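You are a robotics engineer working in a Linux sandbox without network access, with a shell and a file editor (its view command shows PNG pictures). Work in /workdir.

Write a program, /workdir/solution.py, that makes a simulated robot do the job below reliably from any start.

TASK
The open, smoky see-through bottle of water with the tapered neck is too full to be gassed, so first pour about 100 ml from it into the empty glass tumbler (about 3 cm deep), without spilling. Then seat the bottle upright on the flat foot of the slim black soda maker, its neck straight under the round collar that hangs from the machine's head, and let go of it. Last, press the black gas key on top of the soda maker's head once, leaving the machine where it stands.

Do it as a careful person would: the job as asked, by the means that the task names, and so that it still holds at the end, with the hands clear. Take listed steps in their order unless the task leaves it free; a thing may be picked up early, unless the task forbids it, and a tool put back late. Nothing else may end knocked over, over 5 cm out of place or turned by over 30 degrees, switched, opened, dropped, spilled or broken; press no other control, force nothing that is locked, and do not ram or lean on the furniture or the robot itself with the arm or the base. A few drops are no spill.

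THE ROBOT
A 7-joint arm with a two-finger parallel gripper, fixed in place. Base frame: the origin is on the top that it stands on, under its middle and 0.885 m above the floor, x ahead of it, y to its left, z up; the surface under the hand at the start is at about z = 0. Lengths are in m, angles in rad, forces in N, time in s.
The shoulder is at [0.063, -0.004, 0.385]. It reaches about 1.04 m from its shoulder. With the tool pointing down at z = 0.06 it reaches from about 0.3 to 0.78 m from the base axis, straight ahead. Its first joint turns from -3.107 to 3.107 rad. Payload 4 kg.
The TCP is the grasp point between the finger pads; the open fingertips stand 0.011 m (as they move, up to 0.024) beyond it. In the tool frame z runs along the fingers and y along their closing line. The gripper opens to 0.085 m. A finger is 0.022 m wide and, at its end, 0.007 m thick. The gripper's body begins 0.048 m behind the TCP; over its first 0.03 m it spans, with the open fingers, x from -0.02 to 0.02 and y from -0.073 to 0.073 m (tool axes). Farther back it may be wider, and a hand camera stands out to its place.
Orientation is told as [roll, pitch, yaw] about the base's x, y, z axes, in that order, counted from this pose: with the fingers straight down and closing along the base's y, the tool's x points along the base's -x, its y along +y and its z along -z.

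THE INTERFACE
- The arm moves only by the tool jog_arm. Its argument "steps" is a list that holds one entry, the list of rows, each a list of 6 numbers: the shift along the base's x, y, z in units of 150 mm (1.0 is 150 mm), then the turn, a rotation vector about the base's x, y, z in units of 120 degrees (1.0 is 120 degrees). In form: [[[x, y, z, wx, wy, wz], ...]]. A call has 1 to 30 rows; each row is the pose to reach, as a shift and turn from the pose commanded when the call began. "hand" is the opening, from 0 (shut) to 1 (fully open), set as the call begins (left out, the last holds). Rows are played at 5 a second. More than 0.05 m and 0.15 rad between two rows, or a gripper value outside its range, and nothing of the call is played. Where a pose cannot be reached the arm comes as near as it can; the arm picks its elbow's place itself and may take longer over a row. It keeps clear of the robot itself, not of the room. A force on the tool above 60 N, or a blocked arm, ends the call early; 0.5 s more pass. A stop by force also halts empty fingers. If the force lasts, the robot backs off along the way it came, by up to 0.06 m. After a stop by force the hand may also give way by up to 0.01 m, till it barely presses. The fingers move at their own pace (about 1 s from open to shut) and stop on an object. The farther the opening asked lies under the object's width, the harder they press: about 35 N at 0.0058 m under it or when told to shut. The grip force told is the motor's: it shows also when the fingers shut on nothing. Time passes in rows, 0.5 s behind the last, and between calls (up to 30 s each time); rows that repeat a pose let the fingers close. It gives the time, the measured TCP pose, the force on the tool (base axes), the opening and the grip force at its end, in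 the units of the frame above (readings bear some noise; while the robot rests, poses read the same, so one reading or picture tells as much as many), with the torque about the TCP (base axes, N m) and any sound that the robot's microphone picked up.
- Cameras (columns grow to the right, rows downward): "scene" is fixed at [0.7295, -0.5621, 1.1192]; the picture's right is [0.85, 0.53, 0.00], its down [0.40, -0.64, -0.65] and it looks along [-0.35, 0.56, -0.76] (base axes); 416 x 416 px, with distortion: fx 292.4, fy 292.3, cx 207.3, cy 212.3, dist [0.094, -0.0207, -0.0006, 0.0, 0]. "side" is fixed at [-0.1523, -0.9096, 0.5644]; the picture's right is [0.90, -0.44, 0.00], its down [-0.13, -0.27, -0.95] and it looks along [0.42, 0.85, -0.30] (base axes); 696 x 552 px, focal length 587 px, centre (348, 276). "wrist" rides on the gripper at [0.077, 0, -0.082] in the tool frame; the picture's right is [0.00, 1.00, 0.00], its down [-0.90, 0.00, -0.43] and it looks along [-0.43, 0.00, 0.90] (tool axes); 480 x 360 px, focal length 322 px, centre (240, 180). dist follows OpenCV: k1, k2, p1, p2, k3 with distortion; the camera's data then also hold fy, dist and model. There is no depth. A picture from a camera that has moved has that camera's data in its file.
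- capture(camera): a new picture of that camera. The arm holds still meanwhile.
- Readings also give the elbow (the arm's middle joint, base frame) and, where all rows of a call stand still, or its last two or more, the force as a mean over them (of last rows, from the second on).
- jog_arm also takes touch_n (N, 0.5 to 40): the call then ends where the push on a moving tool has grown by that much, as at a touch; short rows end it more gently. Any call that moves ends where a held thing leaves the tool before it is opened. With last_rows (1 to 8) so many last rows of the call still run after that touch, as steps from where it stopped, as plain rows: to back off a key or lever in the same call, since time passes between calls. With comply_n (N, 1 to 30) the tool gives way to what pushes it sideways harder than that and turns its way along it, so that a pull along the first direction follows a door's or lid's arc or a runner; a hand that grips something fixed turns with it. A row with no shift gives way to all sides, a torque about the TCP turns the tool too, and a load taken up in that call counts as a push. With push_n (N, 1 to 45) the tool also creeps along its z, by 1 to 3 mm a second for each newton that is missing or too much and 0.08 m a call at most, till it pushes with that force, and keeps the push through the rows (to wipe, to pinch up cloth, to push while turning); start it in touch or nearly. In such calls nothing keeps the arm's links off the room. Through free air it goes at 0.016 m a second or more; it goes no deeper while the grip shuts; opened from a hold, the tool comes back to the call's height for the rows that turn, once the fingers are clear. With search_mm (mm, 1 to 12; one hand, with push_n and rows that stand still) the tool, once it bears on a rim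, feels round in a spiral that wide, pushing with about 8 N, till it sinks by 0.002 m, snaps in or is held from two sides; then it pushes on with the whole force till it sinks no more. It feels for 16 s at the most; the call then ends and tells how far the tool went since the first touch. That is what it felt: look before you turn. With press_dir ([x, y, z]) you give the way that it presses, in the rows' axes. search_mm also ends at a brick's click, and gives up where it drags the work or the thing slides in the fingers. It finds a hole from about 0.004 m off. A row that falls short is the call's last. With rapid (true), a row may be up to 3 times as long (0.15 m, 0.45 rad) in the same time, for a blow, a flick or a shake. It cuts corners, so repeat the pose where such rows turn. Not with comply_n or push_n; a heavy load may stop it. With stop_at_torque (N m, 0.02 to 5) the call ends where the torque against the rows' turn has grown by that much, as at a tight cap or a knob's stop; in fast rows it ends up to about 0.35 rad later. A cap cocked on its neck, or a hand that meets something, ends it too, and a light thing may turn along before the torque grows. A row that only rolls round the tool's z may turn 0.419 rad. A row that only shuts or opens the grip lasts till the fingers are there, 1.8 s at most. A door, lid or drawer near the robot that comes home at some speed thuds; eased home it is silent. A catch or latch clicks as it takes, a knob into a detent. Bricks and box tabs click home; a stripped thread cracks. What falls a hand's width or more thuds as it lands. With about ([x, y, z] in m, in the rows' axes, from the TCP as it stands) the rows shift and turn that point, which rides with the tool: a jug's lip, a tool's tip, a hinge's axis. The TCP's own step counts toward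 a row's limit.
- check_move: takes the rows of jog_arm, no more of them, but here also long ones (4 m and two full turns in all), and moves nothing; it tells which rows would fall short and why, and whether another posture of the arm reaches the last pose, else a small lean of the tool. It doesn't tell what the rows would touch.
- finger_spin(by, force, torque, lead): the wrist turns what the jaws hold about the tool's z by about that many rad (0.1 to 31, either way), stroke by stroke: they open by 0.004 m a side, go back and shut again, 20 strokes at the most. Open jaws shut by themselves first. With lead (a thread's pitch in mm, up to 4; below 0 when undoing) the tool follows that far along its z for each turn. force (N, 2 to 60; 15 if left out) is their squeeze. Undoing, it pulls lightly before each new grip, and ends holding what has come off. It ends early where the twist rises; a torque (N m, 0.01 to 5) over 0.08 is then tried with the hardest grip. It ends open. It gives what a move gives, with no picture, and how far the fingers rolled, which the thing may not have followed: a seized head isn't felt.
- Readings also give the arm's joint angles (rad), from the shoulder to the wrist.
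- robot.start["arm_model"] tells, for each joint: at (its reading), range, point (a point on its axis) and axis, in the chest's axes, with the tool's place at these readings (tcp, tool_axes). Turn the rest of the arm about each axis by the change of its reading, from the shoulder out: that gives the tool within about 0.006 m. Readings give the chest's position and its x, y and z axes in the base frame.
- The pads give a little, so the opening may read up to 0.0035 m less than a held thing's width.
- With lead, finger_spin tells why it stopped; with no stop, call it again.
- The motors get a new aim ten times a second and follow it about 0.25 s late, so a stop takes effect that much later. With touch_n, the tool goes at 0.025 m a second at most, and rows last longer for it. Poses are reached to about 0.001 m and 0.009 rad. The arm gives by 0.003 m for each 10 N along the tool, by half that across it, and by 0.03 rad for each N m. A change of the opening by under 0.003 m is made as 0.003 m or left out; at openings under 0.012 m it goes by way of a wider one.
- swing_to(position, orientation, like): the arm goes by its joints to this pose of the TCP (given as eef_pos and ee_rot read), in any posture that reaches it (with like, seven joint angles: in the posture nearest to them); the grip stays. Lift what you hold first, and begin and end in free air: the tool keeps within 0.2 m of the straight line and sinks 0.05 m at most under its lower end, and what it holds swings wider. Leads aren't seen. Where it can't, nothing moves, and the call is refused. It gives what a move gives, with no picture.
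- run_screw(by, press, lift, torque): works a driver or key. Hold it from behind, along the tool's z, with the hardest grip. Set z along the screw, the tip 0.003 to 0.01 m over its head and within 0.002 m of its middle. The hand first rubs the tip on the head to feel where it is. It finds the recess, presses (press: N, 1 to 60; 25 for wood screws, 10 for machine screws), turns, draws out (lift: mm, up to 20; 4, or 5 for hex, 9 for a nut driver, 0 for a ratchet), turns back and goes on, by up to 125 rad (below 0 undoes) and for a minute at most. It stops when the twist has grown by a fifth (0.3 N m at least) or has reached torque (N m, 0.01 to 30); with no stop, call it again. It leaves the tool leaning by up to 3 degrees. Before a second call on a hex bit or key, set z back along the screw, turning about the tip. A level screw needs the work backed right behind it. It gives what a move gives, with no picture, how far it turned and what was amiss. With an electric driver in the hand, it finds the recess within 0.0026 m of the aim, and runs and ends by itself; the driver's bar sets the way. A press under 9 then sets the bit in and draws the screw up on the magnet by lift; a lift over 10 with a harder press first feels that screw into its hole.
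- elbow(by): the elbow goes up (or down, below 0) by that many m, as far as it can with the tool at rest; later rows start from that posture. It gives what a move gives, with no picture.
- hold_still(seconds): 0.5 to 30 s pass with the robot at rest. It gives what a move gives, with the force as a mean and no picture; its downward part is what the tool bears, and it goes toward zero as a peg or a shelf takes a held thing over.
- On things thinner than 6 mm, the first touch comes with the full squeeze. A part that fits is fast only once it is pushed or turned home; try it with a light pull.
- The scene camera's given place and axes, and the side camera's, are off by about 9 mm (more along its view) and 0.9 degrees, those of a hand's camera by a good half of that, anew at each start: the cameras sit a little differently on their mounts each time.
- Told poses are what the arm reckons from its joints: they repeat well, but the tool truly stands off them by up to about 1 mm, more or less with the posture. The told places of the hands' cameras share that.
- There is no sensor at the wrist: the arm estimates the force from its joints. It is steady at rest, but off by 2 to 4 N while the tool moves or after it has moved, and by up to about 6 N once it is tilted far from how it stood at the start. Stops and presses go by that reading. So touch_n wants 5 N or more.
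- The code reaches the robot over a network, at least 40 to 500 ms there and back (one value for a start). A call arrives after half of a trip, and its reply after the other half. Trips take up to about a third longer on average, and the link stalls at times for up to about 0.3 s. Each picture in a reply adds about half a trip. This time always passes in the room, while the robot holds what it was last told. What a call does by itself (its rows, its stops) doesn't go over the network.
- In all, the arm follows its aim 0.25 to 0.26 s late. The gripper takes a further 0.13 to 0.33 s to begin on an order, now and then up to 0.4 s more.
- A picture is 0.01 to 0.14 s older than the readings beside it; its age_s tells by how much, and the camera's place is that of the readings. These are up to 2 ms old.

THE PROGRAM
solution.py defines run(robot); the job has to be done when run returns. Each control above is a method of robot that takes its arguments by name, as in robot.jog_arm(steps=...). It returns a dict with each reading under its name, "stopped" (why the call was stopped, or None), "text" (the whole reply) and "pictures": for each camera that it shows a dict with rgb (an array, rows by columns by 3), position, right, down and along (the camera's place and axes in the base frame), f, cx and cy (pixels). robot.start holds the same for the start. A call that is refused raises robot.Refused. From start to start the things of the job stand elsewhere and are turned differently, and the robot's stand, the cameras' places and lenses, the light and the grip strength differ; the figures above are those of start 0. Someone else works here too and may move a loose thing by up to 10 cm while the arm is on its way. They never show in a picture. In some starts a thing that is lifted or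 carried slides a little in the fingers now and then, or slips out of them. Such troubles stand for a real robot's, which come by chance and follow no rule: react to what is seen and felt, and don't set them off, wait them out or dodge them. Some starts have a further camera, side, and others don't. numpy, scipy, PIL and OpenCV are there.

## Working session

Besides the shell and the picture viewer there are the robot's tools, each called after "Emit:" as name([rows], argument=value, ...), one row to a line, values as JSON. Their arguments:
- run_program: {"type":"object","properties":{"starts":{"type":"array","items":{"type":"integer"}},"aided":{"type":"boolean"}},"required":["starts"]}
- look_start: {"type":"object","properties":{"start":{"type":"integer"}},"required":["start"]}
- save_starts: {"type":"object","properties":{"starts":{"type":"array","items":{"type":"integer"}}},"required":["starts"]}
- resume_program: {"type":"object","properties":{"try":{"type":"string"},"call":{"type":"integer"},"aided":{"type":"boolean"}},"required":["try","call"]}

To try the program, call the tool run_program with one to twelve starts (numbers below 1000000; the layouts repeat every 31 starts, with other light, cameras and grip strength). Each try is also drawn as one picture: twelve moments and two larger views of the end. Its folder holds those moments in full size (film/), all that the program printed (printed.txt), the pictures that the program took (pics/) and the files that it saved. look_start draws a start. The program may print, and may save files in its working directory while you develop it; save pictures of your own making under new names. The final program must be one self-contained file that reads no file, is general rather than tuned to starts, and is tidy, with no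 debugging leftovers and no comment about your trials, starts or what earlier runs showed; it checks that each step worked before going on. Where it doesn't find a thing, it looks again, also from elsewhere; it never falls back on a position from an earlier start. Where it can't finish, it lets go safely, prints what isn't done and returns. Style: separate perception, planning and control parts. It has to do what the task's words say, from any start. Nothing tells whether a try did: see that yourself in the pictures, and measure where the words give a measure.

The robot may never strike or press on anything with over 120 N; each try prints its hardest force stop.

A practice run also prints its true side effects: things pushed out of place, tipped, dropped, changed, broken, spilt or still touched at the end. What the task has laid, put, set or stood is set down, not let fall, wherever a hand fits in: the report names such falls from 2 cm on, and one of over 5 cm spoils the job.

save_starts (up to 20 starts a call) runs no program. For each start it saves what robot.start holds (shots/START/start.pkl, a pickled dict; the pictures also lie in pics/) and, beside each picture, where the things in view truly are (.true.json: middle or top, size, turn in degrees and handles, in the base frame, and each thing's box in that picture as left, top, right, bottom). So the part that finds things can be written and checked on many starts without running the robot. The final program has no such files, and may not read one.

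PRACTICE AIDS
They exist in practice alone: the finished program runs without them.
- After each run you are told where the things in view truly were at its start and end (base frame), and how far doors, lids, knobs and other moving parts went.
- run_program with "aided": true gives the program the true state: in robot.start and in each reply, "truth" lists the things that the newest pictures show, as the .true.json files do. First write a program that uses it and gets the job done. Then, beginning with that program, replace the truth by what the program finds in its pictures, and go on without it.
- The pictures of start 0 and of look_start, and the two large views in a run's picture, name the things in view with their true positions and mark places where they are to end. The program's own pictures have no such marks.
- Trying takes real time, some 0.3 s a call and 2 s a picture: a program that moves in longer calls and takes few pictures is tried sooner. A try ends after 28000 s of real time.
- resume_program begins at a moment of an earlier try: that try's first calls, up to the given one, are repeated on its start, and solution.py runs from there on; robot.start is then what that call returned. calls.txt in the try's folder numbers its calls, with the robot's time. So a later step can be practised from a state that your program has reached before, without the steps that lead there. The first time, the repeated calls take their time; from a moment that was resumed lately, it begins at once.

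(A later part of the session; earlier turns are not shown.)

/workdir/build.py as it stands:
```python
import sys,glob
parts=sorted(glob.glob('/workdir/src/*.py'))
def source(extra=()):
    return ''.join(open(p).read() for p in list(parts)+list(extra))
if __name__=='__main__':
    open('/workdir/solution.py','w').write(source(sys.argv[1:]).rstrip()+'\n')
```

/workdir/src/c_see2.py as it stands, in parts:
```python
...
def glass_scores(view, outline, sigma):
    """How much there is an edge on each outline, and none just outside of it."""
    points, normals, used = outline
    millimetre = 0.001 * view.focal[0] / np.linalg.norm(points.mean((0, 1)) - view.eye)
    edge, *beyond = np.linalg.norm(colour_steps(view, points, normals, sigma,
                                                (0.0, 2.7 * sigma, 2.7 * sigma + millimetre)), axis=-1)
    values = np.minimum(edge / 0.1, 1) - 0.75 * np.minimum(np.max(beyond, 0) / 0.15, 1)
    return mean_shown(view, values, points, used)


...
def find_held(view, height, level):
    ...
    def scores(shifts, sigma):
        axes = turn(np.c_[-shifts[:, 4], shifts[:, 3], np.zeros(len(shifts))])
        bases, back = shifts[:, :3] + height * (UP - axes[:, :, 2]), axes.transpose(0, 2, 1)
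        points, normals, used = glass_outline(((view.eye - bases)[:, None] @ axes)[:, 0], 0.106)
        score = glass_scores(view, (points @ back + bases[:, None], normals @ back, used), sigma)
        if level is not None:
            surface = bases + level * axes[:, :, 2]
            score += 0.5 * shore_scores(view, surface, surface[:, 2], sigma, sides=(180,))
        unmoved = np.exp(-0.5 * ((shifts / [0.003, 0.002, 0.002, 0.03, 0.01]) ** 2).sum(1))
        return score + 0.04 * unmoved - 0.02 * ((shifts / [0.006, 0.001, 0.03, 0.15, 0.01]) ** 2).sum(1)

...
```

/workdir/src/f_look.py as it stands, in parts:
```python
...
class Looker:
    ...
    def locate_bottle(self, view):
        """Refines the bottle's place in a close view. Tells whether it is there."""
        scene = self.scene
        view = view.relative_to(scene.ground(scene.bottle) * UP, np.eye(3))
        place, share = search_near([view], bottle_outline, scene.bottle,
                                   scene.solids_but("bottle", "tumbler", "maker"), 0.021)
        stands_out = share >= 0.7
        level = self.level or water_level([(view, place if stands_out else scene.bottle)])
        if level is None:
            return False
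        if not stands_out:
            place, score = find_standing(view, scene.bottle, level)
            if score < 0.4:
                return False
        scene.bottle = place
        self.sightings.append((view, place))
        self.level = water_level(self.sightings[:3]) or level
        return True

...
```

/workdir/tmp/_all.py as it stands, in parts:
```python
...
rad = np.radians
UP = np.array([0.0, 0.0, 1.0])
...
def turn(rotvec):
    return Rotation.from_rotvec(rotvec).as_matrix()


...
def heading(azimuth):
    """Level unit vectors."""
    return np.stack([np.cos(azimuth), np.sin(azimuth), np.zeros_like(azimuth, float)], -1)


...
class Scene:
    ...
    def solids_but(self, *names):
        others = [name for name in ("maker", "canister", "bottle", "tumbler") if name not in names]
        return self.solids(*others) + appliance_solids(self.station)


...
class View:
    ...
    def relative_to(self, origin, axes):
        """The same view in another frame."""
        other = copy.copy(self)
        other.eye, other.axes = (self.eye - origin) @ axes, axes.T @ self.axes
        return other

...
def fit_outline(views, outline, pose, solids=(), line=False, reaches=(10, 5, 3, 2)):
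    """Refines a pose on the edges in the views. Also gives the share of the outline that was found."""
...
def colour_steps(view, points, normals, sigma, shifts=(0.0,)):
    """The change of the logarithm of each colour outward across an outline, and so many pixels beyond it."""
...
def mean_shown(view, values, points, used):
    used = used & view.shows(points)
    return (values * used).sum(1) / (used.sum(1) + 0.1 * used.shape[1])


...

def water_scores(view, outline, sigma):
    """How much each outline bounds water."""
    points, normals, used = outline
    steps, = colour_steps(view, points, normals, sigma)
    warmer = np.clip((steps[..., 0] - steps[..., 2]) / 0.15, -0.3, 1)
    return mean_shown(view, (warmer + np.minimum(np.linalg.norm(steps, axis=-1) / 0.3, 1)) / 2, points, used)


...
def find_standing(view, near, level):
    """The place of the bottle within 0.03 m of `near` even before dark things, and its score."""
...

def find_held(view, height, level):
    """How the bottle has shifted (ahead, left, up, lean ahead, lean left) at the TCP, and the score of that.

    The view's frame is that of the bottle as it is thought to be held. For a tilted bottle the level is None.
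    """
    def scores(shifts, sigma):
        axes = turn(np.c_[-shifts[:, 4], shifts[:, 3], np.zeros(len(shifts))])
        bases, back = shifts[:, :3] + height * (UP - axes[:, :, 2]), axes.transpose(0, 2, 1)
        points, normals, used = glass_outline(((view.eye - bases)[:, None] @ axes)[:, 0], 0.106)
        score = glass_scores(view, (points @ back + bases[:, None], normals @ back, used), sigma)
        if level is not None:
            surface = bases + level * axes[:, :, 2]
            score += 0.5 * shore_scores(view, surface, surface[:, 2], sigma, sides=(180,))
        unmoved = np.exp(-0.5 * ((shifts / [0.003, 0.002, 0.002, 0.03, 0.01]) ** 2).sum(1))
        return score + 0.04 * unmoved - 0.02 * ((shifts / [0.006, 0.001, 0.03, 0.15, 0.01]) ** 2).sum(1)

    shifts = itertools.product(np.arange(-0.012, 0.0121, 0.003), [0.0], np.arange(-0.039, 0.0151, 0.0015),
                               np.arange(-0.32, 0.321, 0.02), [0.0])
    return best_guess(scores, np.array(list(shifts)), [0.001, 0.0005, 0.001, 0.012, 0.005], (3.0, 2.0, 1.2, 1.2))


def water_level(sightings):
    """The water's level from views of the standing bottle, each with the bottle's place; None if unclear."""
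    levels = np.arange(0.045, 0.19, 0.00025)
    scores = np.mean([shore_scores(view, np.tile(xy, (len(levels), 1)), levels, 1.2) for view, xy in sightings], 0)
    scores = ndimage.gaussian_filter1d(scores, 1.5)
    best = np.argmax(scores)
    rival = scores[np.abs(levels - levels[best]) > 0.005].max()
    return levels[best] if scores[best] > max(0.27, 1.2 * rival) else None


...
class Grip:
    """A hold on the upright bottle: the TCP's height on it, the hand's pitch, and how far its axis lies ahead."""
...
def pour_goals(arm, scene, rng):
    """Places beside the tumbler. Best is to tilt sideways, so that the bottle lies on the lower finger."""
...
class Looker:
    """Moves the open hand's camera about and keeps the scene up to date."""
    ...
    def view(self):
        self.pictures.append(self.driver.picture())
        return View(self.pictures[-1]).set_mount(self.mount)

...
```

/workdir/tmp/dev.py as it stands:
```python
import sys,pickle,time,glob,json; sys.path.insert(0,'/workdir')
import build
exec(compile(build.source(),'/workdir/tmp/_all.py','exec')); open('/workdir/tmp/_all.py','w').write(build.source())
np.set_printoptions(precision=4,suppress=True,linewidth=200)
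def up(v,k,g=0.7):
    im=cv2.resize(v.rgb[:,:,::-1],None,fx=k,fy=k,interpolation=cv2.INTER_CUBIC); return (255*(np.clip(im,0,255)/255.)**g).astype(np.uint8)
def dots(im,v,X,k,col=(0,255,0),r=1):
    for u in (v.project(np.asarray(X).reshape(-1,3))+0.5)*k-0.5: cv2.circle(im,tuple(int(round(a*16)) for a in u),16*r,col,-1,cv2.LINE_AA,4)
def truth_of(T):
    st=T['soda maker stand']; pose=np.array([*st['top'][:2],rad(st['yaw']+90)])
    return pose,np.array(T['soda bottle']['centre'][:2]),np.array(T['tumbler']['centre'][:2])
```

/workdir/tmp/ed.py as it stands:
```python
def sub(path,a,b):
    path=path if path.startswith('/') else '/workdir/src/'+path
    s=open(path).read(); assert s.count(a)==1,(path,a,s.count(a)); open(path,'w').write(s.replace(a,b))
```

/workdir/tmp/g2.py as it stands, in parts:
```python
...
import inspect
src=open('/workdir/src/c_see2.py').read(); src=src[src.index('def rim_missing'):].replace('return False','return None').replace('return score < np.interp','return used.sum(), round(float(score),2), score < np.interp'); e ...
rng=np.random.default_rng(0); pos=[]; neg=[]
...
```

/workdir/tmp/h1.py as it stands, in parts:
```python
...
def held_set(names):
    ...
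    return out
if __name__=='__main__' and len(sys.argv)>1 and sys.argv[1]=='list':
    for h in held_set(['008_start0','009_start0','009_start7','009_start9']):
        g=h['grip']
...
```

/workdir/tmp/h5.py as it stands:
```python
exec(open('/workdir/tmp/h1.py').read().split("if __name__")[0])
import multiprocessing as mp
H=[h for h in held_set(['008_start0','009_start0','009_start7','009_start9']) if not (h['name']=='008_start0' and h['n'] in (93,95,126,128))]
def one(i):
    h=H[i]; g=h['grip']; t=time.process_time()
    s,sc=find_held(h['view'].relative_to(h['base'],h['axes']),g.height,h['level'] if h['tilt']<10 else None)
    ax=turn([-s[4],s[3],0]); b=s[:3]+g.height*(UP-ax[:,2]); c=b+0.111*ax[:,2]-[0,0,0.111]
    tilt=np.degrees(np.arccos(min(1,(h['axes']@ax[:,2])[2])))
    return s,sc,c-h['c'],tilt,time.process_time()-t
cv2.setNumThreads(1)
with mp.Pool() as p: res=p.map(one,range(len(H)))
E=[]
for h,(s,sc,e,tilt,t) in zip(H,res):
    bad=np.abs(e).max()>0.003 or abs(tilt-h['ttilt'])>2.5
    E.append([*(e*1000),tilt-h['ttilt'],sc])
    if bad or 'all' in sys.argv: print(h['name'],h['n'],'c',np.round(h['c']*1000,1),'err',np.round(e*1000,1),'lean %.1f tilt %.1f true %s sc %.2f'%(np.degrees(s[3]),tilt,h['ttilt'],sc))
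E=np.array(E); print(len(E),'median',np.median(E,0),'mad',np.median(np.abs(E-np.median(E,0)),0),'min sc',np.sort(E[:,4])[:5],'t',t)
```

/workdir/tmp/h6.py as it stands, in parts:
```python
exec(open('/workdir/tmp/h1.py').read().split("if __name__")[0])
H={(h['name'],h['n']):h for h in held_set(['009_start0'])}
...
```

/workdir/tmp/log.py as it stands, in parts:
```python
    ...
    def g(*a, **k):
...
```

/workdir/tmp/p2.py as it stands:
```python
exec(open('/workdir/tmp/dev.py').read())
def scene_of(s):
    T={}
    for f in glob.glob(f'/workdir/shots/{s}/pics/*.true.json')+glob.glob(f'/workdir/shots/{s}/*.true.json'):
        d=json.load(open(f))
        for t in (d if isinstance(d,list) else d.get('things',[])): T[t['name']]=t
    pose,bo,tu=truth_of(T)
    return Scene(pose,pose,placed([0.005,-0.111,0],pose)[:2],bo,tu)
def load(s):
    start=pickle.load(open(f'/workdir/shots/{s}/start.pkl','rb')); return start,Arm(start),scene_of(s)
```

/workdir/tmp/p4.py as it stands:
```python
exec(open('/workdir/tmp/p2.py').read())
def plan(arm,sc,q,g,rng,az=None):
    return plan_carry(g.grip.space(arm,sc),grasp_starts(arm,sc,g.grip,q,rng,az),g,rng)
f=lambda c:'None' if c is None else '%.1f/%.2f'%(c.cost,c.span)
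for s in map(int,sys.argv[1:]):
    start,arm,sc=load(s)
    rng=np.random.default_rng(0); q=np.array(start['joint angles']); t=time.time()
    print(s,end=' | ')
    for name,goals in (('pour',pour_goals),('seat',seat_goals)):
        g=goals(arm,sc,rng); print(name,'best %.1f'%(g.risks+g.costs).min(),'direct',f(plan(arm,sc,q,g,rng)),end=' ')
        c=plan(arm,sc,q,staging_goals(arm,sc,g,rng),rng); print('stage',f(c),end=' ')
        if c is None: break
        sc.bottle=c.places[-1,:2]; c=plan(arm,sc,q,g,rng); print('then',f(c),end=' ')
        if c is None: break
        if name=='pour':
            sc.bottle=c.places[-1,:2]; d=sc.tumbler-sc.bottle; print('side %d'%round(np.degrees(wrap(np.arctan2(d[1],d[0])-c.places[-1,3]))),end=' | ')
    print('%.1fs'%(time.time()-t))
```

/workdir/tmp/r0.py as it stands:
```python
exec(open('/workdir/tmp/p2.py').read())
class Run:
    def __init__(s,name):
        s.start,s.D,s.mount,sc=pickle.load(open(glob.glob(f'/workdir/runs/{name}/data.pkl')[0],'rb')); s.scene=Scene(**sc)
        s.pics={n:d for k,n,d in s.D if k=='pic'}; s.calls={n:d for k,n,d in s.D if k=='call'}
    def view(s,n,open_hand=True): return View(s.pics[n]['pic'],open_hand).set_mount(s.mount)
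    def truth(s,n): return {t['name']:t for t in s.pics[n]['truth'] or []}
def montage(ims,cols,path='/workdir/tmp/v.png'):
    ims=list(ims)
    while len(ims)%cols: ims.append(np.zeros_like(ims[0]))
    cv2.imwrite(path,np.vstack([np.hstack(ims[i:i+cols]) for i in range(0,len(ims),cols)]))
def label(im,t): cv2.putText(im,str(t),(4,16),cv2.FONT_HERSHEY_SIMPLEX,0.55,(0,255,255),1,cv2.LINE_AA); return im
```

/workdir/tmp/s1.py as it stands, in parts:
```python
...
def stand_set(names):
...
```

View /workdir/tmp/v.png

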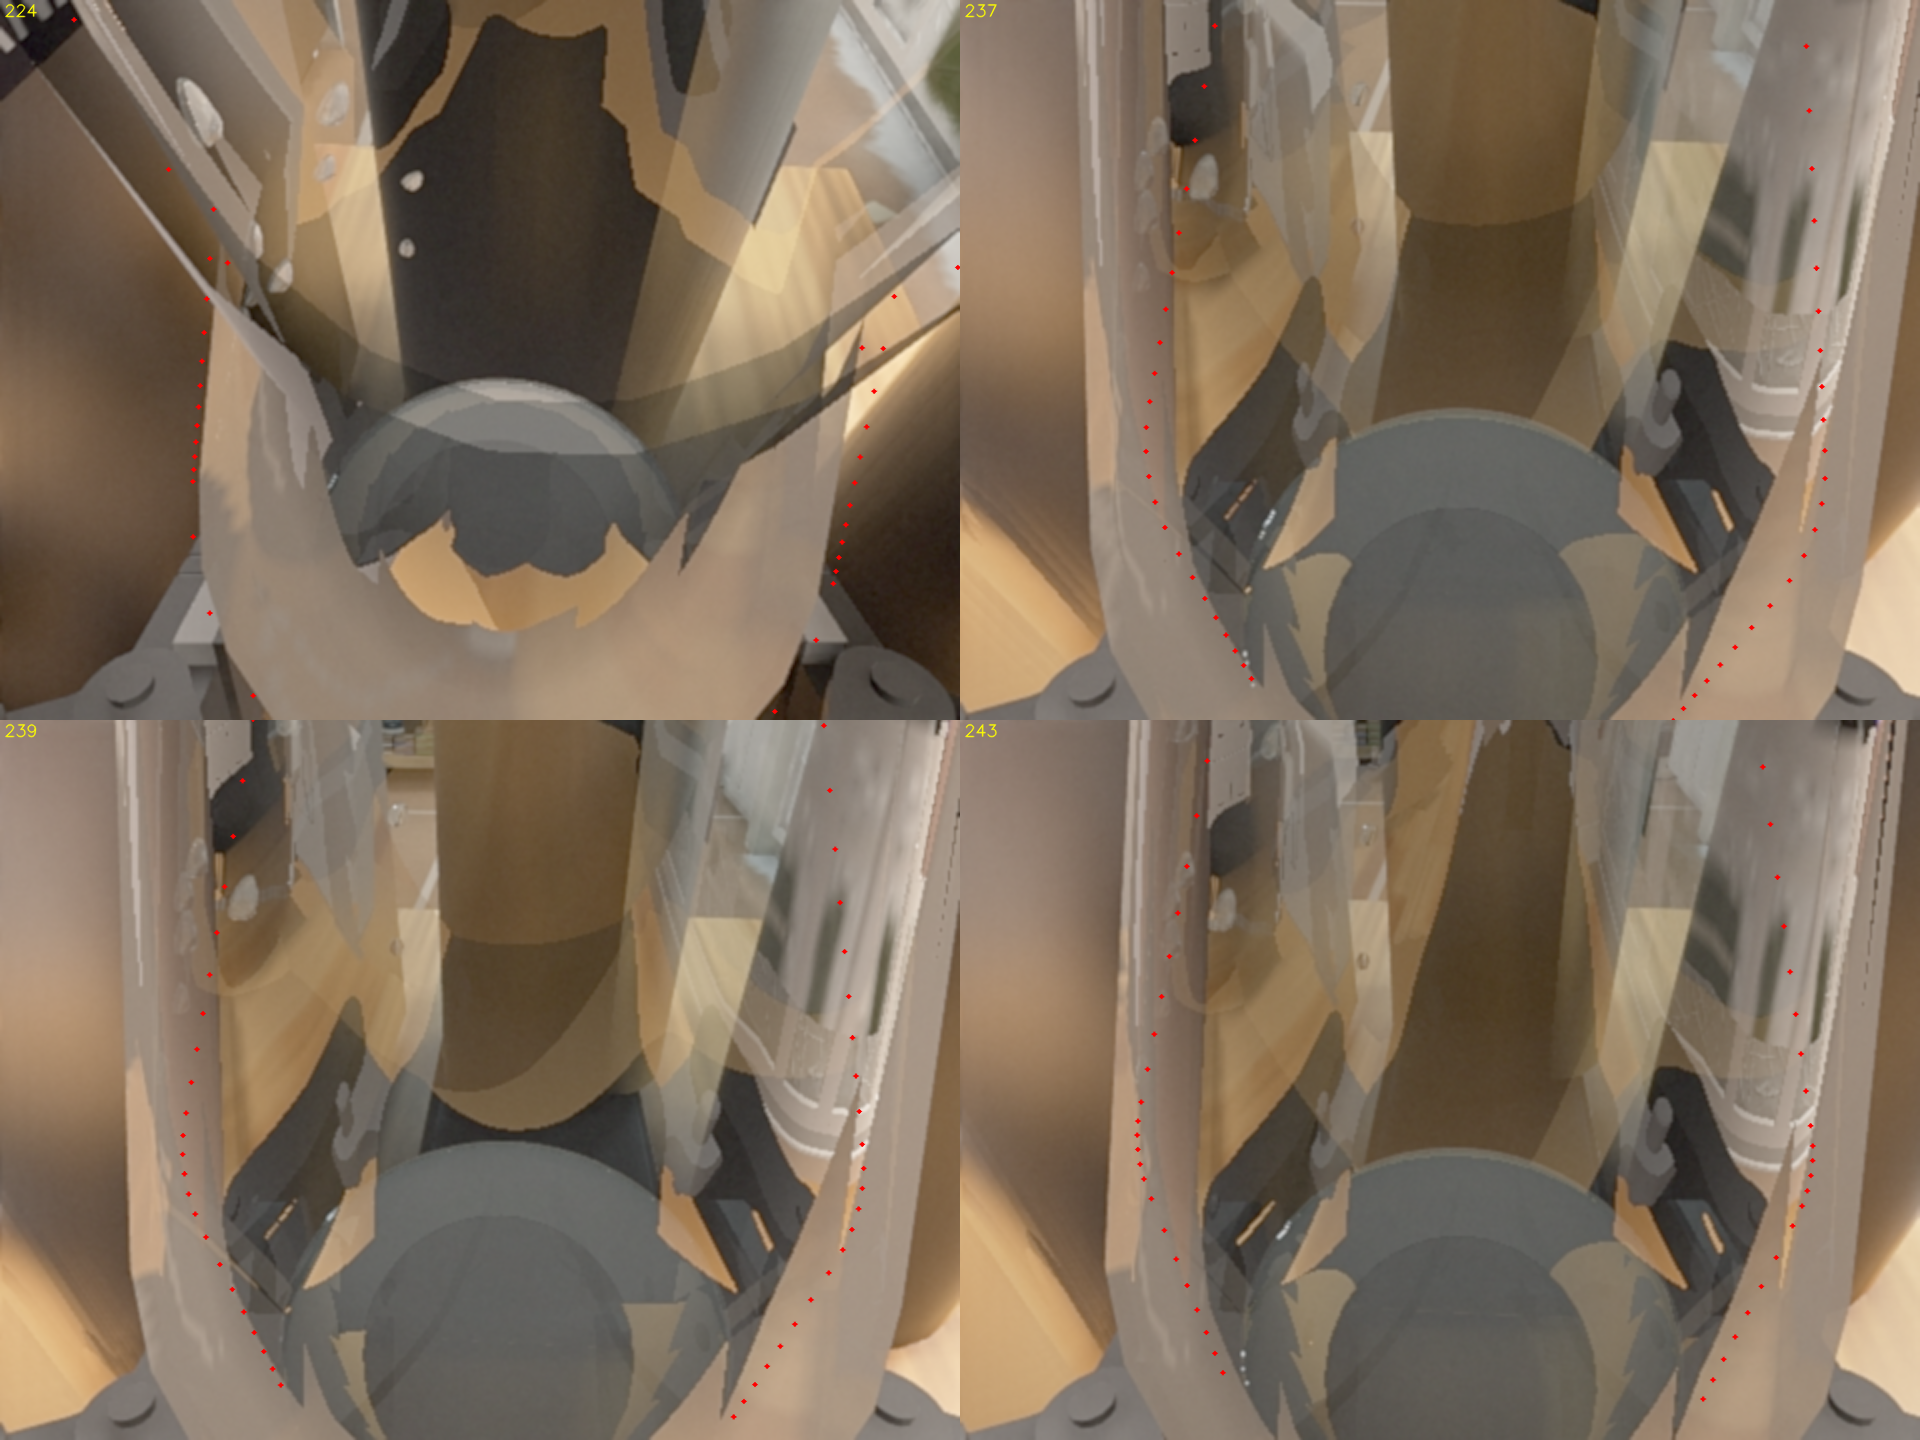

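```bash
cd /workdir && cat > tmp/h7.py <<'E'
exec(open('/workdir/tmp/h1.py').read().split("if __name__")[0])
import multiprocessing as mp
P=dict(sat=0.1,bsat=0.15,bw=0.75,shore=0.5,un=0.04,pri=0.02,b1=2.7,lean=0.15,neg=1.0)
for a in sys.argv[1:]:
    if '=' in a: k,v=a.split('='); P[k]=float(v)
def glass_scores(view, outline, sigma):
    points, normals, used = outline
    millimetre = 0.001 * view.focal[0] / np.linalg.norm(points.mean((0, 1)) - view.eye)
    st=colour_steps(view, points, normals, sigma,(0.0, P['b1'] * sigma, P['b1'] * sigma + millimetre))
    edge, *beyond = np.linalg.norm(st, axis=-1)
    values = np.minimum(edge / P['sat'], 1)*np.where(st[0].sum(-1)>0,1,P['neg']) - P['bw'] * np.minimum(np.max(beyond, 0) / P['bsat'], 1)
    return mean_shown(view, values, points, used)
import inspect
src=build.source(); i=src.index('def find_held('); j=src.index('def water_level(')
exec(src[i:j].replace('0.5 * shore',"P['shore'] * shore").replace('0.04 * unmoved - 0.02',"P['un'] * unmoved - P['pri']").replace('0.03, 0.15, 0.01]',"0.03, P['lean'], 0.01]"))
H=[h for h in held_set(['008_start0','009_start0','009_start7','009_start9']) if not (h['name']=='008_start0' and h['n'] in (93,95,126,128))]
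if 'hard' in sys.argv: H=[h for h in H if h['ttilt']-h['tilt']>3.5 or h['tilt']>20]
def one(i):
    h=H[i]; g=h['grip']; t=time.process_time()
    s,sc=find_held(h['view'].relative_to(h['base'],h['axes']),g.height,h['level'] if h['tilt']<10 else None)
    ax=turn([-s[4],s[3],0]); b=s[:3]+g.height*(UP-ax[:,2]); c=b+0.111*ax[:,2]-[0,0,0.111]
    tilt=np.degrees(np.arccos(min(1,(h['axes']@ax[:,2])[2])))
    return s,sc,c-h['c'],tilt,time.process_time()-t
cv2.setNumThreads(1)
with mp.Pool() as p: res=p.map(one,range(len(H)))
E=[];B=[]
for h,(s,sc,e,tilt,t) in zip(H,res):
    bad=np.abs(e).max()>0.003 or abs(tilt-h['ttilt'])>3
    E.append([*(e*1000),tilt-h['ttilt'],sc])
    if bad: B.append('%s:%d(%.0fmm %.0fdeg)'%(h['name'][-1],h['n'],1000*np.abs(e).max(),tilt-h['ttilt']))
E=np.array(E); print(sys.argv[1:],len(E),'rms',np.round(np.sqrt((E[:,:4]**2).mean(0)),2),'min sc',np.round(np.sort(E[:,4])[:3],2),' '.join(B))
E
export OMP_NUM_THREADS=1; for a in "" "sat=0.15 bsat=0.2 bw=0.5 neg=0.8 shore=0.7" "bw=1.0" "bsat=0.1" "sat=0.07 bsat=0.1" "sat=0.07 bsat=0.1 bw=1" "lean=0.25" "shore=0.3" "bsat=0.1 lean=0.25" "b1=3.5"; do python tmp/h7.py hard $a; done
```

```text
['hard'] 33 rms [3.29 0.81 1.12 5.72] min sc [0.41 0.44 0.46] 0:237(8mm -9deg) 0:239(7mm -12deg) 0:241(7mm -16deg) 0:243(7mm -15deg) 0:245(7mm -14deg) 0:249(8mm -12deg) 9:252(3mm 1deg) 9:256(2mm 4deg)
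['hard', 'sat=0.15', 'bsat=0.2', 'bw=0.5', 'neg=0.8', 'shore=0.7'] 33 rms [4.93 0.9  2.04 6.82] min sc [0.57 0.58 0.58] 0:224(15mm -9deg) 0:237(9mm -9deg) 0:239(10mm -16deg) 0:241(10mm -16deg) 0:243(9mm -14deg) 0:245(8mm -14deg) 0:247(8mm -14deg) 0:249(9mm -13deg) 9:158(4mm -3deg) 9:254(2mm 8deg) 9:256(2mm 3deg)
['hard', 'bw=1.0'] 33 rms [2.28 0.82 1.28 3.28] min sc [0.31 0.31 0.33] 0:237(8mm -10deg) 0:241(4mm -0deg) 0:243(7mm -15deg) 9:121(3mm -1deg) 9:252(3mm 0deg) 9:256(2mm 3deg)
['hard', 'bsat=0.1'] 33 rms [3.16 0.83 1.63 5.02] min sc [0.35 0.4  0.4 ] 0:237(8mm -8deg) 0:239(9mm -16deg) 0:241(10mm -16deg) 0:243(7mm -14deg) 9:115(6mm 3deg) 9:256(2mm 3deg)
['hard', 'sat=0.07', 'bsat=0.1'] 33 rms [4.07 0.79 2.46 6.1 ] min sc [0.39 0.41 0.41] 0:224(14mm -11deg) 0:237(8mm -9deg) 0:239(7mm -12deg) 0:241(7mm -15deg) 0:243(7mm -15deg) 0:245(6mm -14deg) 0:249(8mm -12deg) 9:115(9mm 7deg) 9:121(5mm -0deg) 9:256(2mm 4deg)
['hard', 'sat=0.07', 'bsat=0.1', 'bw=1'] 33 rms [3.53 0.8  1.75 4.42] min sc [0.25 0.26 0.27] 0:224(14mm -12deg) 0:237(8mm -8deg) 0:239(7mm -12deg) 0:241(7mm -16deg) 9:121(4mm -1deg) 9:162(1mm -3deg) 9:256(2mm 3deg)
['hard', 'lean=0.25'] 33 rms [2.21 0.77 1.83 3.28] min sc [0.41 0.42 0.45] 0:237(8mm -9deg) 0:243(7mm -15deg) 9:115(7mm 2deg) 9:121(5mm -1deg) 9:252(3mm 0deg) 9:256(2mm 5deg)
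['hard', 'shore=0.3'] 33 rms [2.66 0.82 1.28 4.53] min sc [0.41 0.44 0.46] 0:237(8mm -8deg) 0:239(7mm -12deg) 0:243(7mm -15deg) 0:245(6mm -15deg)
['hard', 'bsat=0.1', 'lean=0.25'] 33 rms [2.16 0.82 2.01 3.12] min sc [0.35 0.4  0.41] 0:237(8mm -8deg) 0:239(7mm -12deg) 9:115(10mm 8deg) 9:256(2mm 5deg)
['hard', 'b1=3.5'] 33 rms [2.6  0.82 1.2  3.82] min sc [0.42 0.46 0.49] 0:237(8mm -9deg) 0:239(7mm -12deg) 0:243(7mm -15deg) 9:121(4mm 1deg) 9:252(3mm 0deg) 9:256(2mm 4deg)
```

```bash
cd /workdir && python - <<'E'
s=open('tmp/h7.py').read()
s=s.replace("neg=1.0)","neg=1.0,nb=2,db=1.0,mix=1.0)")
s=s.replace("(0.0, P['b1'] * sigma, P['b1'] * sigma + millimetre))","[0.0]+[P['b1'] * sigma + k*P['db']*millimetre for k in range(int(P['nb']))])")
s=s.replace("np.minimum(np.max(beyond, 0) / P['bsat'], 1)","(P['mix']*np.minimum(np.max(beyond, 0) / P['bsat'], 1)+(1-P['mix'])*np.minimum(np.array(beyond) / P['bsat'], 1).mean(0))")
open('tmp/h7.py','w').write(s)
E
export OMP_NUM_THREADS=1; for a in "nb=3" "nb=4" "nb=3 db=1.5" "nb=3 shore=0.35" "nb=4 shore=0.35" "nb=4 mix=0 bw=1.2" "nb=4 mix=0.5 bw=1 shore=0.35" "nb=3 b1=3.3 shore=0.35 lean=0.18" "nb=3 b1=3.3 shore=0.35 lean=0.18 bw=0.9" "nb=5 mix=0.5 bw=1 shore=0.35 lean=0.18"; do python tmp/h7.py hard $a; done
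```

```text
['hard', 'nb=3'] 33 rms [2.53 0.8  2.06 4.05] min sc [0.38 0.39 0.42] 0:237(8mm -9deg) 0:239(7mm -12deg) 0:243(7mm -14deg) 9:115(9mm 8deg) 9:254(1mm -4deg) 9:256(2mm 3deg)
['hard', 'nb=4'] 33 rms [1.73 0.84 1.9  3.11] min sc [0.36 0.37 0.37] 0:243(7mm -15deg) 9:115(10mm 8deg) 9:252(3mm 2deg)
['hard', 'nb=3', 'db=1.5'] 33 rms [2.28 0.77 1.29 2.93] min sc [0.38 0.38 0.39] 0:237(9mm -7deg) 0:243(8mm -15deg) 9:252(3mm 2deg)
['hard', 'nb=3', 'shore=0.35'] 33 rms [2.12 0.78 2.04 3.63] min sc [0.38 0.39 0.42] 0:237(8mm -10deg) 0:245(7mm -15deg) 9:115(9mm 8deg) 9:162(1mm -3deg) 9:256(2mm 3deg)
['hard', 'nb=4', 'shore=0.35'] 33 rms [1.16 0.81 1.95 1.73] min sc [0.36 0.37 0.37] 0:224(3mm -2deg) 9:115(10mm 8deg) 9:252(3mm 2deg) 9:256(2mm 3deg)
['hard', 'nb=4', 'mix=0', 'bw=1.2'] 33 rms [1.76 0.92 1.47 1.48] min sc [0.23 0.29 0.32] 0:84(8mm -1deg) 9:254(2mm 6deg)
['hard', 'nb=4', 'mix=0.5', 'bw=1', 'shore=0.35'] 33 rms [1.25 0.82 2.11 1.69] min sc [0.28 0.31 0.31] 0:224(3mm -2deg) 9:115(10mm 8deg) 9:121(5mm -0deg) 9:252(3mm 2deg)
['hard', 'nb=3', 'b1=3.3', 'shore=0.35', 'lean=0.18'] 33 rms [0.87 0.89 1.05 1.19] min sc [0.39 0.42 0.43] 9:256(2mm 4deg)
['hard', 'nb=3', 'b1=3.3', 'shore=0.35', 'lean=0.18', 'bw=0.9'] 33 rms [1.11 0.83 1.9  1.93] min sc [0.28 0.33 0.33] 0:224(2mm 4deg) 9:115(10mm 8deg) 9:256(2mm 4deg)
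['hard', 'nb=5', 'mix=0.5', 'bw=1', 'shore=0.35', 'lean=0.18'] 33 rms [1.25 0.83 2.05 1.83] min sc [0.28 0.3  0.3 ] 9:115(10mm 8deg) 9:121(5mm -0deg) 9:252(3mm 2deg) 9:254(2mm -3deg)
```

```bash
cd /workdir && python - <<'E'
exec(open('/workdir/tmp/ed.py').read())
sub('c_see2.py','''    edge, *beyond = np.linalg.norm(colour_steps(view, points, normals, sigma,
                                                (0.0, 2.7 * sigma, 2.7 * sigma + millimetre)), axis=-1)
''','''    shifts = np.r_[0.0, 3.3 * sigma + millimetre * np.arange(3)]
    edge, *beyond = np.linalg.norm(colour_steps(view, points, normals, sigma, shifts), axis=-1)
''')
sub('c_see2.py','score += 0.5 * shore_scores','score += 0.35 * shore_scores')
sub('c_see2.py','[0.006, 0.001, 0.03, 0.15, 0.01]','[0.006, 0.001, 0.03, 0.18, 0.01]')
E
export OMP_NUM_THREADS=1; python tmp/h5.py; cat tmp/s1.py tmp/s2.py
```

```text
009_start0 222 c [-2.4  0.   7.9] err [-3.3  0.3 -1.1] lean -9.4 tilt 9.9 true 3 sc 0.67
009_start9 139 c [ -0.2  -0.5 -13.7] err [-0.3  1.4  0.7] lean 2.5 tilt 2.7 true 0 sc 0.75
009_start9 181 c [ 1.9  0.1 12.9] err [ 0.5  0.2 -1.1] lean -7.7 tilt 7.6 true 5 sc 0.72
009_start9 244 c [0.  0.1 9.6] err [-0.4  0.3  0.2] lean -6.1 tilt 6.6 true 4 sc 0.73
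009_start9 256 c [7.6 0.5 2.2] err [-1.2 -0.6  1.8] lean 7.8 tilt 7.6 true 4 sc 0.69
136 median [-0.1999  0.741   0.0243  0.345   0.7523] mad [0.4878 0.4896 0.5696 0.5183 0.0571] min sc [0.386  0.4238 0.4265 0.4331 0.4759] t 0.575682104000002
exec(open('/workdir/tmp/r0.py').read())
import re
def stand_set(names):
    out=[]
    for name in names:
        R=Run(name); level=None; n=None; rows=[]
        for line in open(f'/workdir/runs/{name}/log.txt'):
            m=re.search(r'#(\d+) picture',line)
            if m: n=int(m.group(1))
            m=re.search(r'< water += ([0-9.]+)',line)
            if m:
                level=brentq(lambda l: water_volume(l)-float(m.group(1)),0.02,0.2)
                if rows and rows[-1]['n']==n: rows[-1]['level']=level
            m=re.search(r'< search_near .*= \(\[([-0-9.]+), ([-0-9.]+)\], ([0-9.]+)\)',line)
            if m: last=(np.array([float(m.group(1)),float(m.group(2))]),float(m.group(3)))
            if '< locate_bottle' in line:
                T=R.truth(n).get('soda bottle')
                if T: rows.append(dict(name=name,n=n,view=R.view(n),T=T,level=level,ok='True' in line,est=last[0],share=last[1],scene=R.scene,mount=R.mount))
        first=[r['level'] for r in rows if r['level']][0]
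        for r in rows: r['level']=r['level'] or first
        out+=rows
    return out
if sys.argv[-1]=='list':
    for h in stand_set(['008_start0','009_start0','009_start7','009_start9']):
        T=h['T']; print(h['name'],h['n'],h['ok'],'%.2f'%h['share'],'err',np.round((h['est']-T['centre'][:2])*1000,1),'z',T['centre'][2],'tilt',T['tilt'],'to maker %.3f'%np.linalg.norm(T['centre'][:2]-h['scene'].maker[:2]),'%.4f'%h['level'])
exec(open('/workdir/tmp/s1.py').read().split("if sys.argv")[0])
import multiprocessing as mp
H=stand_set(['008_start0','009_start0','009_start7','009_start9'])
def one(i):
    h=H[i]; T=h['T']; t=time.process_time(); rng=np.random.default_rng(i)
    g=0.016 if T['centre'][2]>0.125 else 0
    v=h['view'].relative_to(g*UP,np.eye(3)); true=np.array(T['centre'][:2])
    near=true+rng.uniform(-0.015,0.015,2)
    p,sc=find_standing(v,near,None); lv=water_level([(v,p)])
    p2,sc2=find_standing(v,near,lv if lv and abs(lv-h['level'])>0.005 and T['centre'][2]<0.2 and np.linalg.norm(true-h['scene'].maker[:2])>0.25 else h['level'])
    _,miss=find_standing(v,true+0.06*heading(rng.uniform(0,7))[:2],h['level'])
    return p-true,sc,lv,p2-true,sc2,miss,time.process_time()-t
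cv2.setNumThreads(1); E=[]; warnings.simplefilter('ignore')
with mp.Pool() as p: res=p.map(one,range(len(H)))
for h,(e,sc,lv,e2,sc2,miss,t) in zip(H,res):
    if h['T']['tilt']>5: continue
    d=unit(np.array(h['T']['centre'][:2])-h['view'].eye[:2]); E.append([e@d*1000,np.cross(d,e)*1000,e2@d*1000,np.cross(d,e2)*1000,sc,sc2,miss,h['est']@d*1000-np.array(h['T']['centre'][:2])@d*1000])
    if max(np.linalg.norm(e),np.linalg.norm(e2))>0.003 or lv is None or miss>0.36: print(h['name'],h['n'],'tilt',h['T']['tilt'],'err',np.round(e*1000,1),'%.2f'%sc,'lev',lv and round(lv,4),'| known',np.round(e2*1000,1),'%.2f'%sc2,'miss %.2f'%miss)
print(t)
E=np.array(E); print(np.median(E,0),np.median(np.abs(E-np.median(E,0)),0)); print(np.sort(E[:,4])[:8],np.sort(E[:,5])[:8],np.sort(E[:,6])[-8:])
```

```bash
cd /workdir && cat > tmp/s5.py <<'E'
exec(open('/workdir/tmp/s1.py').read().split("if sys.argv")[0])
import multiprocessing as mp
H=stand_set(['008_start0','009_start0','009_start7','009_start9'])
def one(i):
    h=H[i]; T=h['T']; rng=np.random.default_rng(i)
    g=0.016 if T['centre'][2]>0.125 else 0
    v=h['view'].relative_to(g*UP,np.eye(3)); true=np.array(T['centre'][:2])
    near=true+rng.uniform(-0.015,0.015,2)
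    p,sc=find_standing(v,near,h['level'])
    _,miss=find_standing(v,true+0.06*heading(rng.uniform(0,7))[:2],h['level'])
    return p-true,sc,miss
cv2.setNumThreads(1); E=[]; warnings.simplefilter('ignore')
with mp.Pool() as p: res=p.map(one,range(len(H)))
for h,(e,sc,miss) in zip(H,res):
    if h['T']['tilt']>5: continue
    E.append([*e*1000,sc,miss])
    if np.linalg.norm(e)>0.003 or sc<0.45 or miss>0.34: print(h['name'],h['n'],'tilt',h['T']['tilt'],'err',np.round(e*1000,1),'%.2f'%sc,'miss %.2f'%miss,'share %.2f'%h['share'])
E=np.array(E); print(len(E),np.sort(E[:,2])[:8],np.sort(E[:,3])[-8:])
for name,n in (('009_start7',127),('009_start9',356)):
    R=Run(name); L=Looker(None,None); L.scene=R.scene
    for d in (0,0.003,0.008,0.03):
        sc=L.scene; m=sc.maker+[d,0,0]
        mk,sh=fit_outline([R.view(n)], soda_maker_outline, m, sc.solids_but("maker"), reaches=(6, 3, 2)); print(name,d,np.round((mk-sc.maker)*1000,1),'%.2f'%sh, R.truth(n).get('soda maker stand',{}).get('top'), sc.maker)
E
export OMP_NUM_THREADS=1; python tmp/s5.py; python tmp/p4.py 0 1 2 3 4 5 6 7 8 9 > tmp/o1.txt & python tmp/p4.py 10 11 12 13 14 15 16 17 18 19 > tmp/o2.txt; wait; cat tmp/o1.txt tmp/o2.txt
```

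```text
008_start0 100 tilt 0 err [1.2 0.9] 0.45 miss 0.19 share 0.97
008_start0 227 tilt 0 err [-0.8  1.1] 0.60 miss 0.35 share 0.61
009_start0 18 tilt 0 err [ 7.  13.4] 0.48 miss 0.48 share 0.86
009_start0 35 tilt 0 err [-0.8  1.8] 0.39 miss 0.19 share 0.81
009_start0 55 tilt 0 err [1.1 1.9] 0.46 miss 0.35 share 0.94
009_start0 64 tilt 0 err [1.  3.6] 0.43 miss 0.29 share 0.93
009_start0 74 tilt 0 err [0.7 1.5] 0.43 miss 0.24 share 0.93
009_start7 27 tilt 0 err [-13.3   2.7] 0.44 miss 0.29 share 1.00
009_start7 31 tilt 0 err [-1.2 -0. ] 0.44 miss 0.32 share 0.90
009_start7 43 tilt 0 err [-14.   12.5] 0.35 miss 0.26 share 0.93
009_start7 52 tilt 0 err [-2.4  1.6] 0.40 miss 0.32 share 0.76
009_start9 23 tilt 0 err [-1.1 -0.3] 0.50 miss 0.38 share 1.00
009_start9 25 tilt 0 err [-1.1  0.1] 0.49 miss 0.43 share 1.00
009_start9 199 tilt 0 err [-0.2 -1.1] 0.56 miss 0.35 share 0.50
009_start9 208 tilt 0 err [-1.1  0.3] 0.60 miss 0.38 share 0.52
009_start9 266 tilt 0 err [0.1 0.4] 0.61 miss 0.40 share 0.32
009_start9 269 tilt 0 err [1.5 1.6] 0.64 miss 0.34 share 0.28
009_start9 271 tilt 0 err [0.5 1.3] 0.66 miss 0.51 share 0.28
009_start9 292 tilt 0 err [0.9 1.4] 0.56 miss 0.40 share 0.46
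009_start9 316 tilt 0 err [0.2 0.1] 0.40 miss 0.28 share 0.35
009_start9 322 tilt 0 err [ 0.3 -1.1] 0.41 miss 0.29 share 0.34
77 [0.3531 0.3851 0.3962 0.4043 0.4068 0.429  0.4311 0.4371] [0.352  0.3791 0.3813 0.3963 0.3968 0.4337 0.4797 0.5113]
009_start7 0 [-0.4 -0.2  5.9] 1.00 [0.486, 0.54, 0.016] [0.4878 0.5411 0.782 ]
009_start7 0.003 [-0.4 -0.2  5.9] 1.00 [0.486, 0.54, 0.016] [0.4878 0.5411 0.782 ]
009_start7 0.008 [ 10.7   3.3 -18.9] 0.50 [0.486, 0.54, 0.016] [0.4878 0.5411 0.782 ]
009_start7 0.03 [  8.5  -7.6 478.2] 0.22 [0.486, 0.54, 0.016] [0.4878 0.5411 0.782 ]
009_start9 0 [  0.4  -1.5 -14.1] 1.00 [0.775, 0.038, 0.016] [0.7768 0.0391 0.0188]
009_start9 0.003 [  0.4  -1.5 -14.2] 1.00 [0.775, 0.038, 0.016] [0.7768 0.0391 0.0188]
009_start9 0.008 [11.3 -1.3 -9.1] 0.97 [0.775, 0.038, 0.016] [0.7768 0.0391 0.0188]
009_start9 0.03 [31.3 -0.9 -2.1] 0.88 [0.775, 0.038, 0.016] [0.7768 0.0391 0.0188]
0 | pour best 3.9 direct 16.6/0.47 stage 11.6/0.47 then 8.9/0.04 side 75 | seat best 6.7 direct 14.6/0.69 stage 15.1/0.69 then 11.8/0.04 7.4s
1 | pour best 3.9 direct 13.9/0.47 stage 9.9/0.47 then 8.8/0.06 side -75 | seat best 6.7 direct 13.8/0.62 stage 15.0/0.62 then 11.9/0.08 8.8s
2 | pour best 4.0 direct 21.3/0.52 stage 12.7/0.58 then 10.2/0.08 side 75 | seat best 7.0 direct 17.0/0.64 stage 17.1/0.64 then 12.1/0.06 8.7s
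3 | pour best 4.0 direct 7.1/0.07 stage 7.0/0.07 then 8.4/0.04 side 75 | seat best 8.6 direct 16.0/0.21 stage 14.3/0.20 then 15.2/0.02 7.4s
4 | pour best 4.2 direct 11.5/0.35 stage 9.5/0.35 then 9.3/0.05 side 75 | seat best 6.9 direct 14.2/0.64 stage 14.4/0.64 then 11.8/0.05 5.9s
5 | pour best 4.7 direct 9.2/0.33 stage 9.0/0.35 then 8.7/0.04 side -75 | seat best 7.6 direct 15.1/0.47 stage 14.2/0.46 then 13.1/0.07 7.8s
6 | pour best 4.9 direct 9.2/0.29 stage 8.6/0.29 then 9.3/0.05 side 75 | seat best 6.8 direct 13.4/0.41 stage 12.8/0.41 then 11.7/0.06 6.7s
7 | pour best 4.1 direct 14.5/0.23 stage 11.6/0.20 then 8.4/0.00 side 75 | seat best 8.7 direct 15.8/0.18 stage 14.1/0.17 then 15.3/0.10 7.9s
8 | pour best 5.6 direct 13.1/0.39 stage 15.4/0.39 then 13.0/0.00 side -30 | seat best 7.2 direct 14.7/0.36 stage 13.4/0.36 then 12.5/0.09 7.1s
9 | pour best 7.4 direct 10.6/0.32 stage 10.7/0.32 then 9.9/0.00 side -45 | seat best 7.6 direct 15.4/0.46 stage 13.6/0.46 then 13.2/0.07 8.2s
10 | pour best 4.0 direct 8.3/0.21 stage 8.0/0.21 then 8.2/0.05 side 75 | seat best 7.5 direct 13.5/0.20 stage 12.6/0.19 then 12.2/0.04 7.4s
11 | pour best 4.0 direct 14.2/0.34 stage 9.9/0.31 then 9.3/0.01 side 75 | seat best 7.0 direct 14.3/0.60 stage 14.7/0.60 then 12.0/0.04 7.3s
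12 | pour best 4.6 direct 7.3/0.09 stage 7.0/0.09 then 8.7/0.05 side 75 | seat best 6.9 direct 13.0/0.33 stage 12.2/0.32 then 11.0/0.04 7.6s
13 | pour best 3.8 direct 15.2/0.45 stage 9.8/0.42 then 7.9/0.05 side -75 | seat best 7.0 direct 14.1/0.51 stage 14.4/0.51 then 12.1/0.07 8.0s
14 | pour best 4.3 direct 7.9/0.29 stage 7.7/0.30 then 8.5/0.05 side 75 | seat best 6.7 direct 12.8/0.38 stage 12.5/0.37 then 10.5/0.02 5.9s
15 | pour best 3.9 direct 11.0/0.36 stage 8.9/0.40 then 8.2/0.06 side 75 | seat best 6.9 direct 13.7/0.61 stage 14.5/0.61 then 11.7/0.05 5.6s
16 | pour best 3.9 direct 23.8/0.59 stage 13.3/0.48 then 9.8/0.11 side 75 | seat best 7.0 direct 17.2/0.65 stage 17.4/0.65 then 12.0/0.05 8.6s
17 | pour best 4.0 direct 9.4/0.11 stage 9.2/0.12 then 9.4/0.02 side 75 | seat best 7.3 direct 13.9/0.35 stage 13.1/0.34 then 12.8/0.04 8.3s
18 | pour best 3.9 direct 7.3/0.16 stage 6.8/0.16 then 8.5/0.04 side 75 | seat best 7.4 direct 13.9/0.29 stage 12.8/0.29 then 13.0/0.05 7.7s
19 | pour best 4.0 direct 8.5/0.27 stage 7.8/0.27 then 8.6/0.01 side 75 | seat best 6.7 direct 13.5/0.58 stage 14.2/0.59 then 11.8/0.05 7.0s
```

```bash
cd /workdir && cat > tmp/s6.py <<'E'
exec(open('/workdir/tmp/s1.py').read().split("if sys.argv")[0])
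import multiprocessing as mp
P=dict(b1=3.3,nb=3,bw=0.75)
for a in sys.argv[1:]:
    if '=' in a: k,v=a.split('='); P[k]=float(v)
src=build.source(); i=src.index('def glass_scores('); j=src.index('def water_scores(')
exec(src[i:j].replace('3.3 *',"P['b1'] *").replace('arange(3)',"arange(int(P['nb']))").replace('0.75 *',"P['bw'] *"))
H=[h for h in stand_set(['008_start0','009_start0','009_start7','009_start9']) if h['T']['tilt']<5 and h['share']<0.8]
def one(i):
    h=H[i]; T=h['T']; rng=np.random.default_rng(i)
    g=0.016 if T['centre'][2]>0.125 else 0
    v=h['view'].relative_to(g*UP,np.eye(3)); true=np.array(T['centre'][:2])
    near=true+rng.uniform(-0.015,0.015,2)
    p,sc=find_standing(v,near,h['level'])
    _,miss=find_standing(v,true+0.06*heading(rng.uniform(0,7))[:2],h['level'])
    return np.linalg.norm(p-true)*1000,sc,miss
cv2.setNumThreads(1); warnings.simplefilter('ignore')
with mp.Pool() as p: E=np.array(p.map(one,range(len(H))))
print(sys.argv[1:],len(E),np.sort(E[:,0])[-4:],np.sort(E[:,1])[:6],np.sort(E[:,2])[-6:])
E
export OMP_NUM_THREADS=1; for a in "" "b1=2.7 nb=2" "b1=3.3 nb=2" "b1=2.7 nb=1" "bw=0.5"; do python tmp/s6.py $a; done
```

```text
[] 41 [1.9084 2.2587 2.4411 2.751 ] [0.3958 0.4042 0.4069 0.4797 0.4855 0.4929] [0.37   0.3709 0.3912 0.4483 0.4499 0.5117]
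['b1=2.7', 'nb=2'] 41 [2.1779 2.1958 2.6656 2.772 ] [0.398  0.4005 0.4073 0.4761 0.4804 0.4854] [0.3769 0.3818 0.4112 0.4447 0.4638 0.5182]
['b1=3.3', 'nb=2'] 41 [2.2657 2.2937 2.7414 2.8385] [0.4005 0.4102 0.4108 0.4877 0.4894 0.4959] [0.374  0.3823 0.3964 0.4497 0.4583 0.5152]
['b1=2.7', 'nb=1'] 41 [2.2429 2.5996 2.6955 2.8282] [0.4033 0.4034 0.4222 0.4808 0.4888 0.4922] [0.3827 0.3961 0.4232 0.4509 0.4838 0.5314]
['bw=0.5'] 41 [2.1383 2.1921 2.7298 2.8062] [0.4283 0.4465 0.448  0.5193 0.527  0.5273] [0.4158 0.4158 0.4506 0.4967 0.4987 0.5615]
```

```bash
cd /workdir && python - <<'E'
exec(open('/workdir/tmp/ed.py').read())
sub('f_look.py','if score < 0.4:','if score < 0.36:')
E
cat > tmp/p8.py <<'E'
exec(open('/workdir/tmp/p2.py').read())
for s in (7,0,8,9):
    start,arm,sc=load(s); rng=np.random.default_rng(0)
    for ahead in (0.003,0.008):
        POURING_GRIP=Grip(0.083,rad(13),ahead)
        g=pour_goals(arm,sc,rng); print(s,ahead,np.round((g.risks+g.costs).reshape(-1,10).min(0),1), np.round((g.risks).reshape(-1,10).min(0),1))
E
python tmp/p8.py
```

```text
7 0.003 [inf 5.2 6.1 6.9 7.8 inf 9.9 5.6 4.4 4.1] [inf 3.7 3.  2.1 1.5 inf 5.2 2.5 2.9 4.1]
7 0.008 [11.   5.6  5.6  6.3  7.7  inf  9.   5.5  4.2  3.6] [11.   4.   2.5  1.6  1.4  inf  4.3  2.3  2.6  3.6]
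0 0.003 [ 4.6  3.9  5.6  6.2  7.9 10.4  7.6  5.9  4.   4. ] [4.6 2.4 2.4 1.5 1.6 4.1 2.9 2.8 2.4 4. ]
0 0.008 [3.6 4.4 5.7 6.3 7.6 9.8 7.5 5.2 3.6 3.6] [3.6 2.9 2.6 1.6 1.4 3.5 2.8 2.  2.1 3.6]
8 0.003 [ 5.6 10.6  8.  10.2 10.  18.1  inf  inf  inf  inf] [ 5.6  9.   4.8  5.5  3.8 11.8  inf  inf  inf  inf]
8 0.008 [ inf  5.1  inf 10.2  8.6 17.4  inf  inf  inf  inf] [ inf  3.6  inf  5.5  2.4 11.1  inf  inf  inf  inf]
9 0.003 [inf inf 8.3 7.4 8.8 inf inf inf inf inf] [inf inf 5.1 2.7 2.5 inf inf inf inf inf]
9 0.008 [inf inf 6.5 6.9 9.  inf inf inf inf inf] [inf inf 3.4 2.2 2.7 inf inf inf inf inf]
```

```bash
cd /workdir && python build.py tmp/log.py && python -c "import ast;ast.parse(open('solution.py').read())" && (python -m pyflakes solution.py 2>/dev/null | head)
```

```text
(no output)
```

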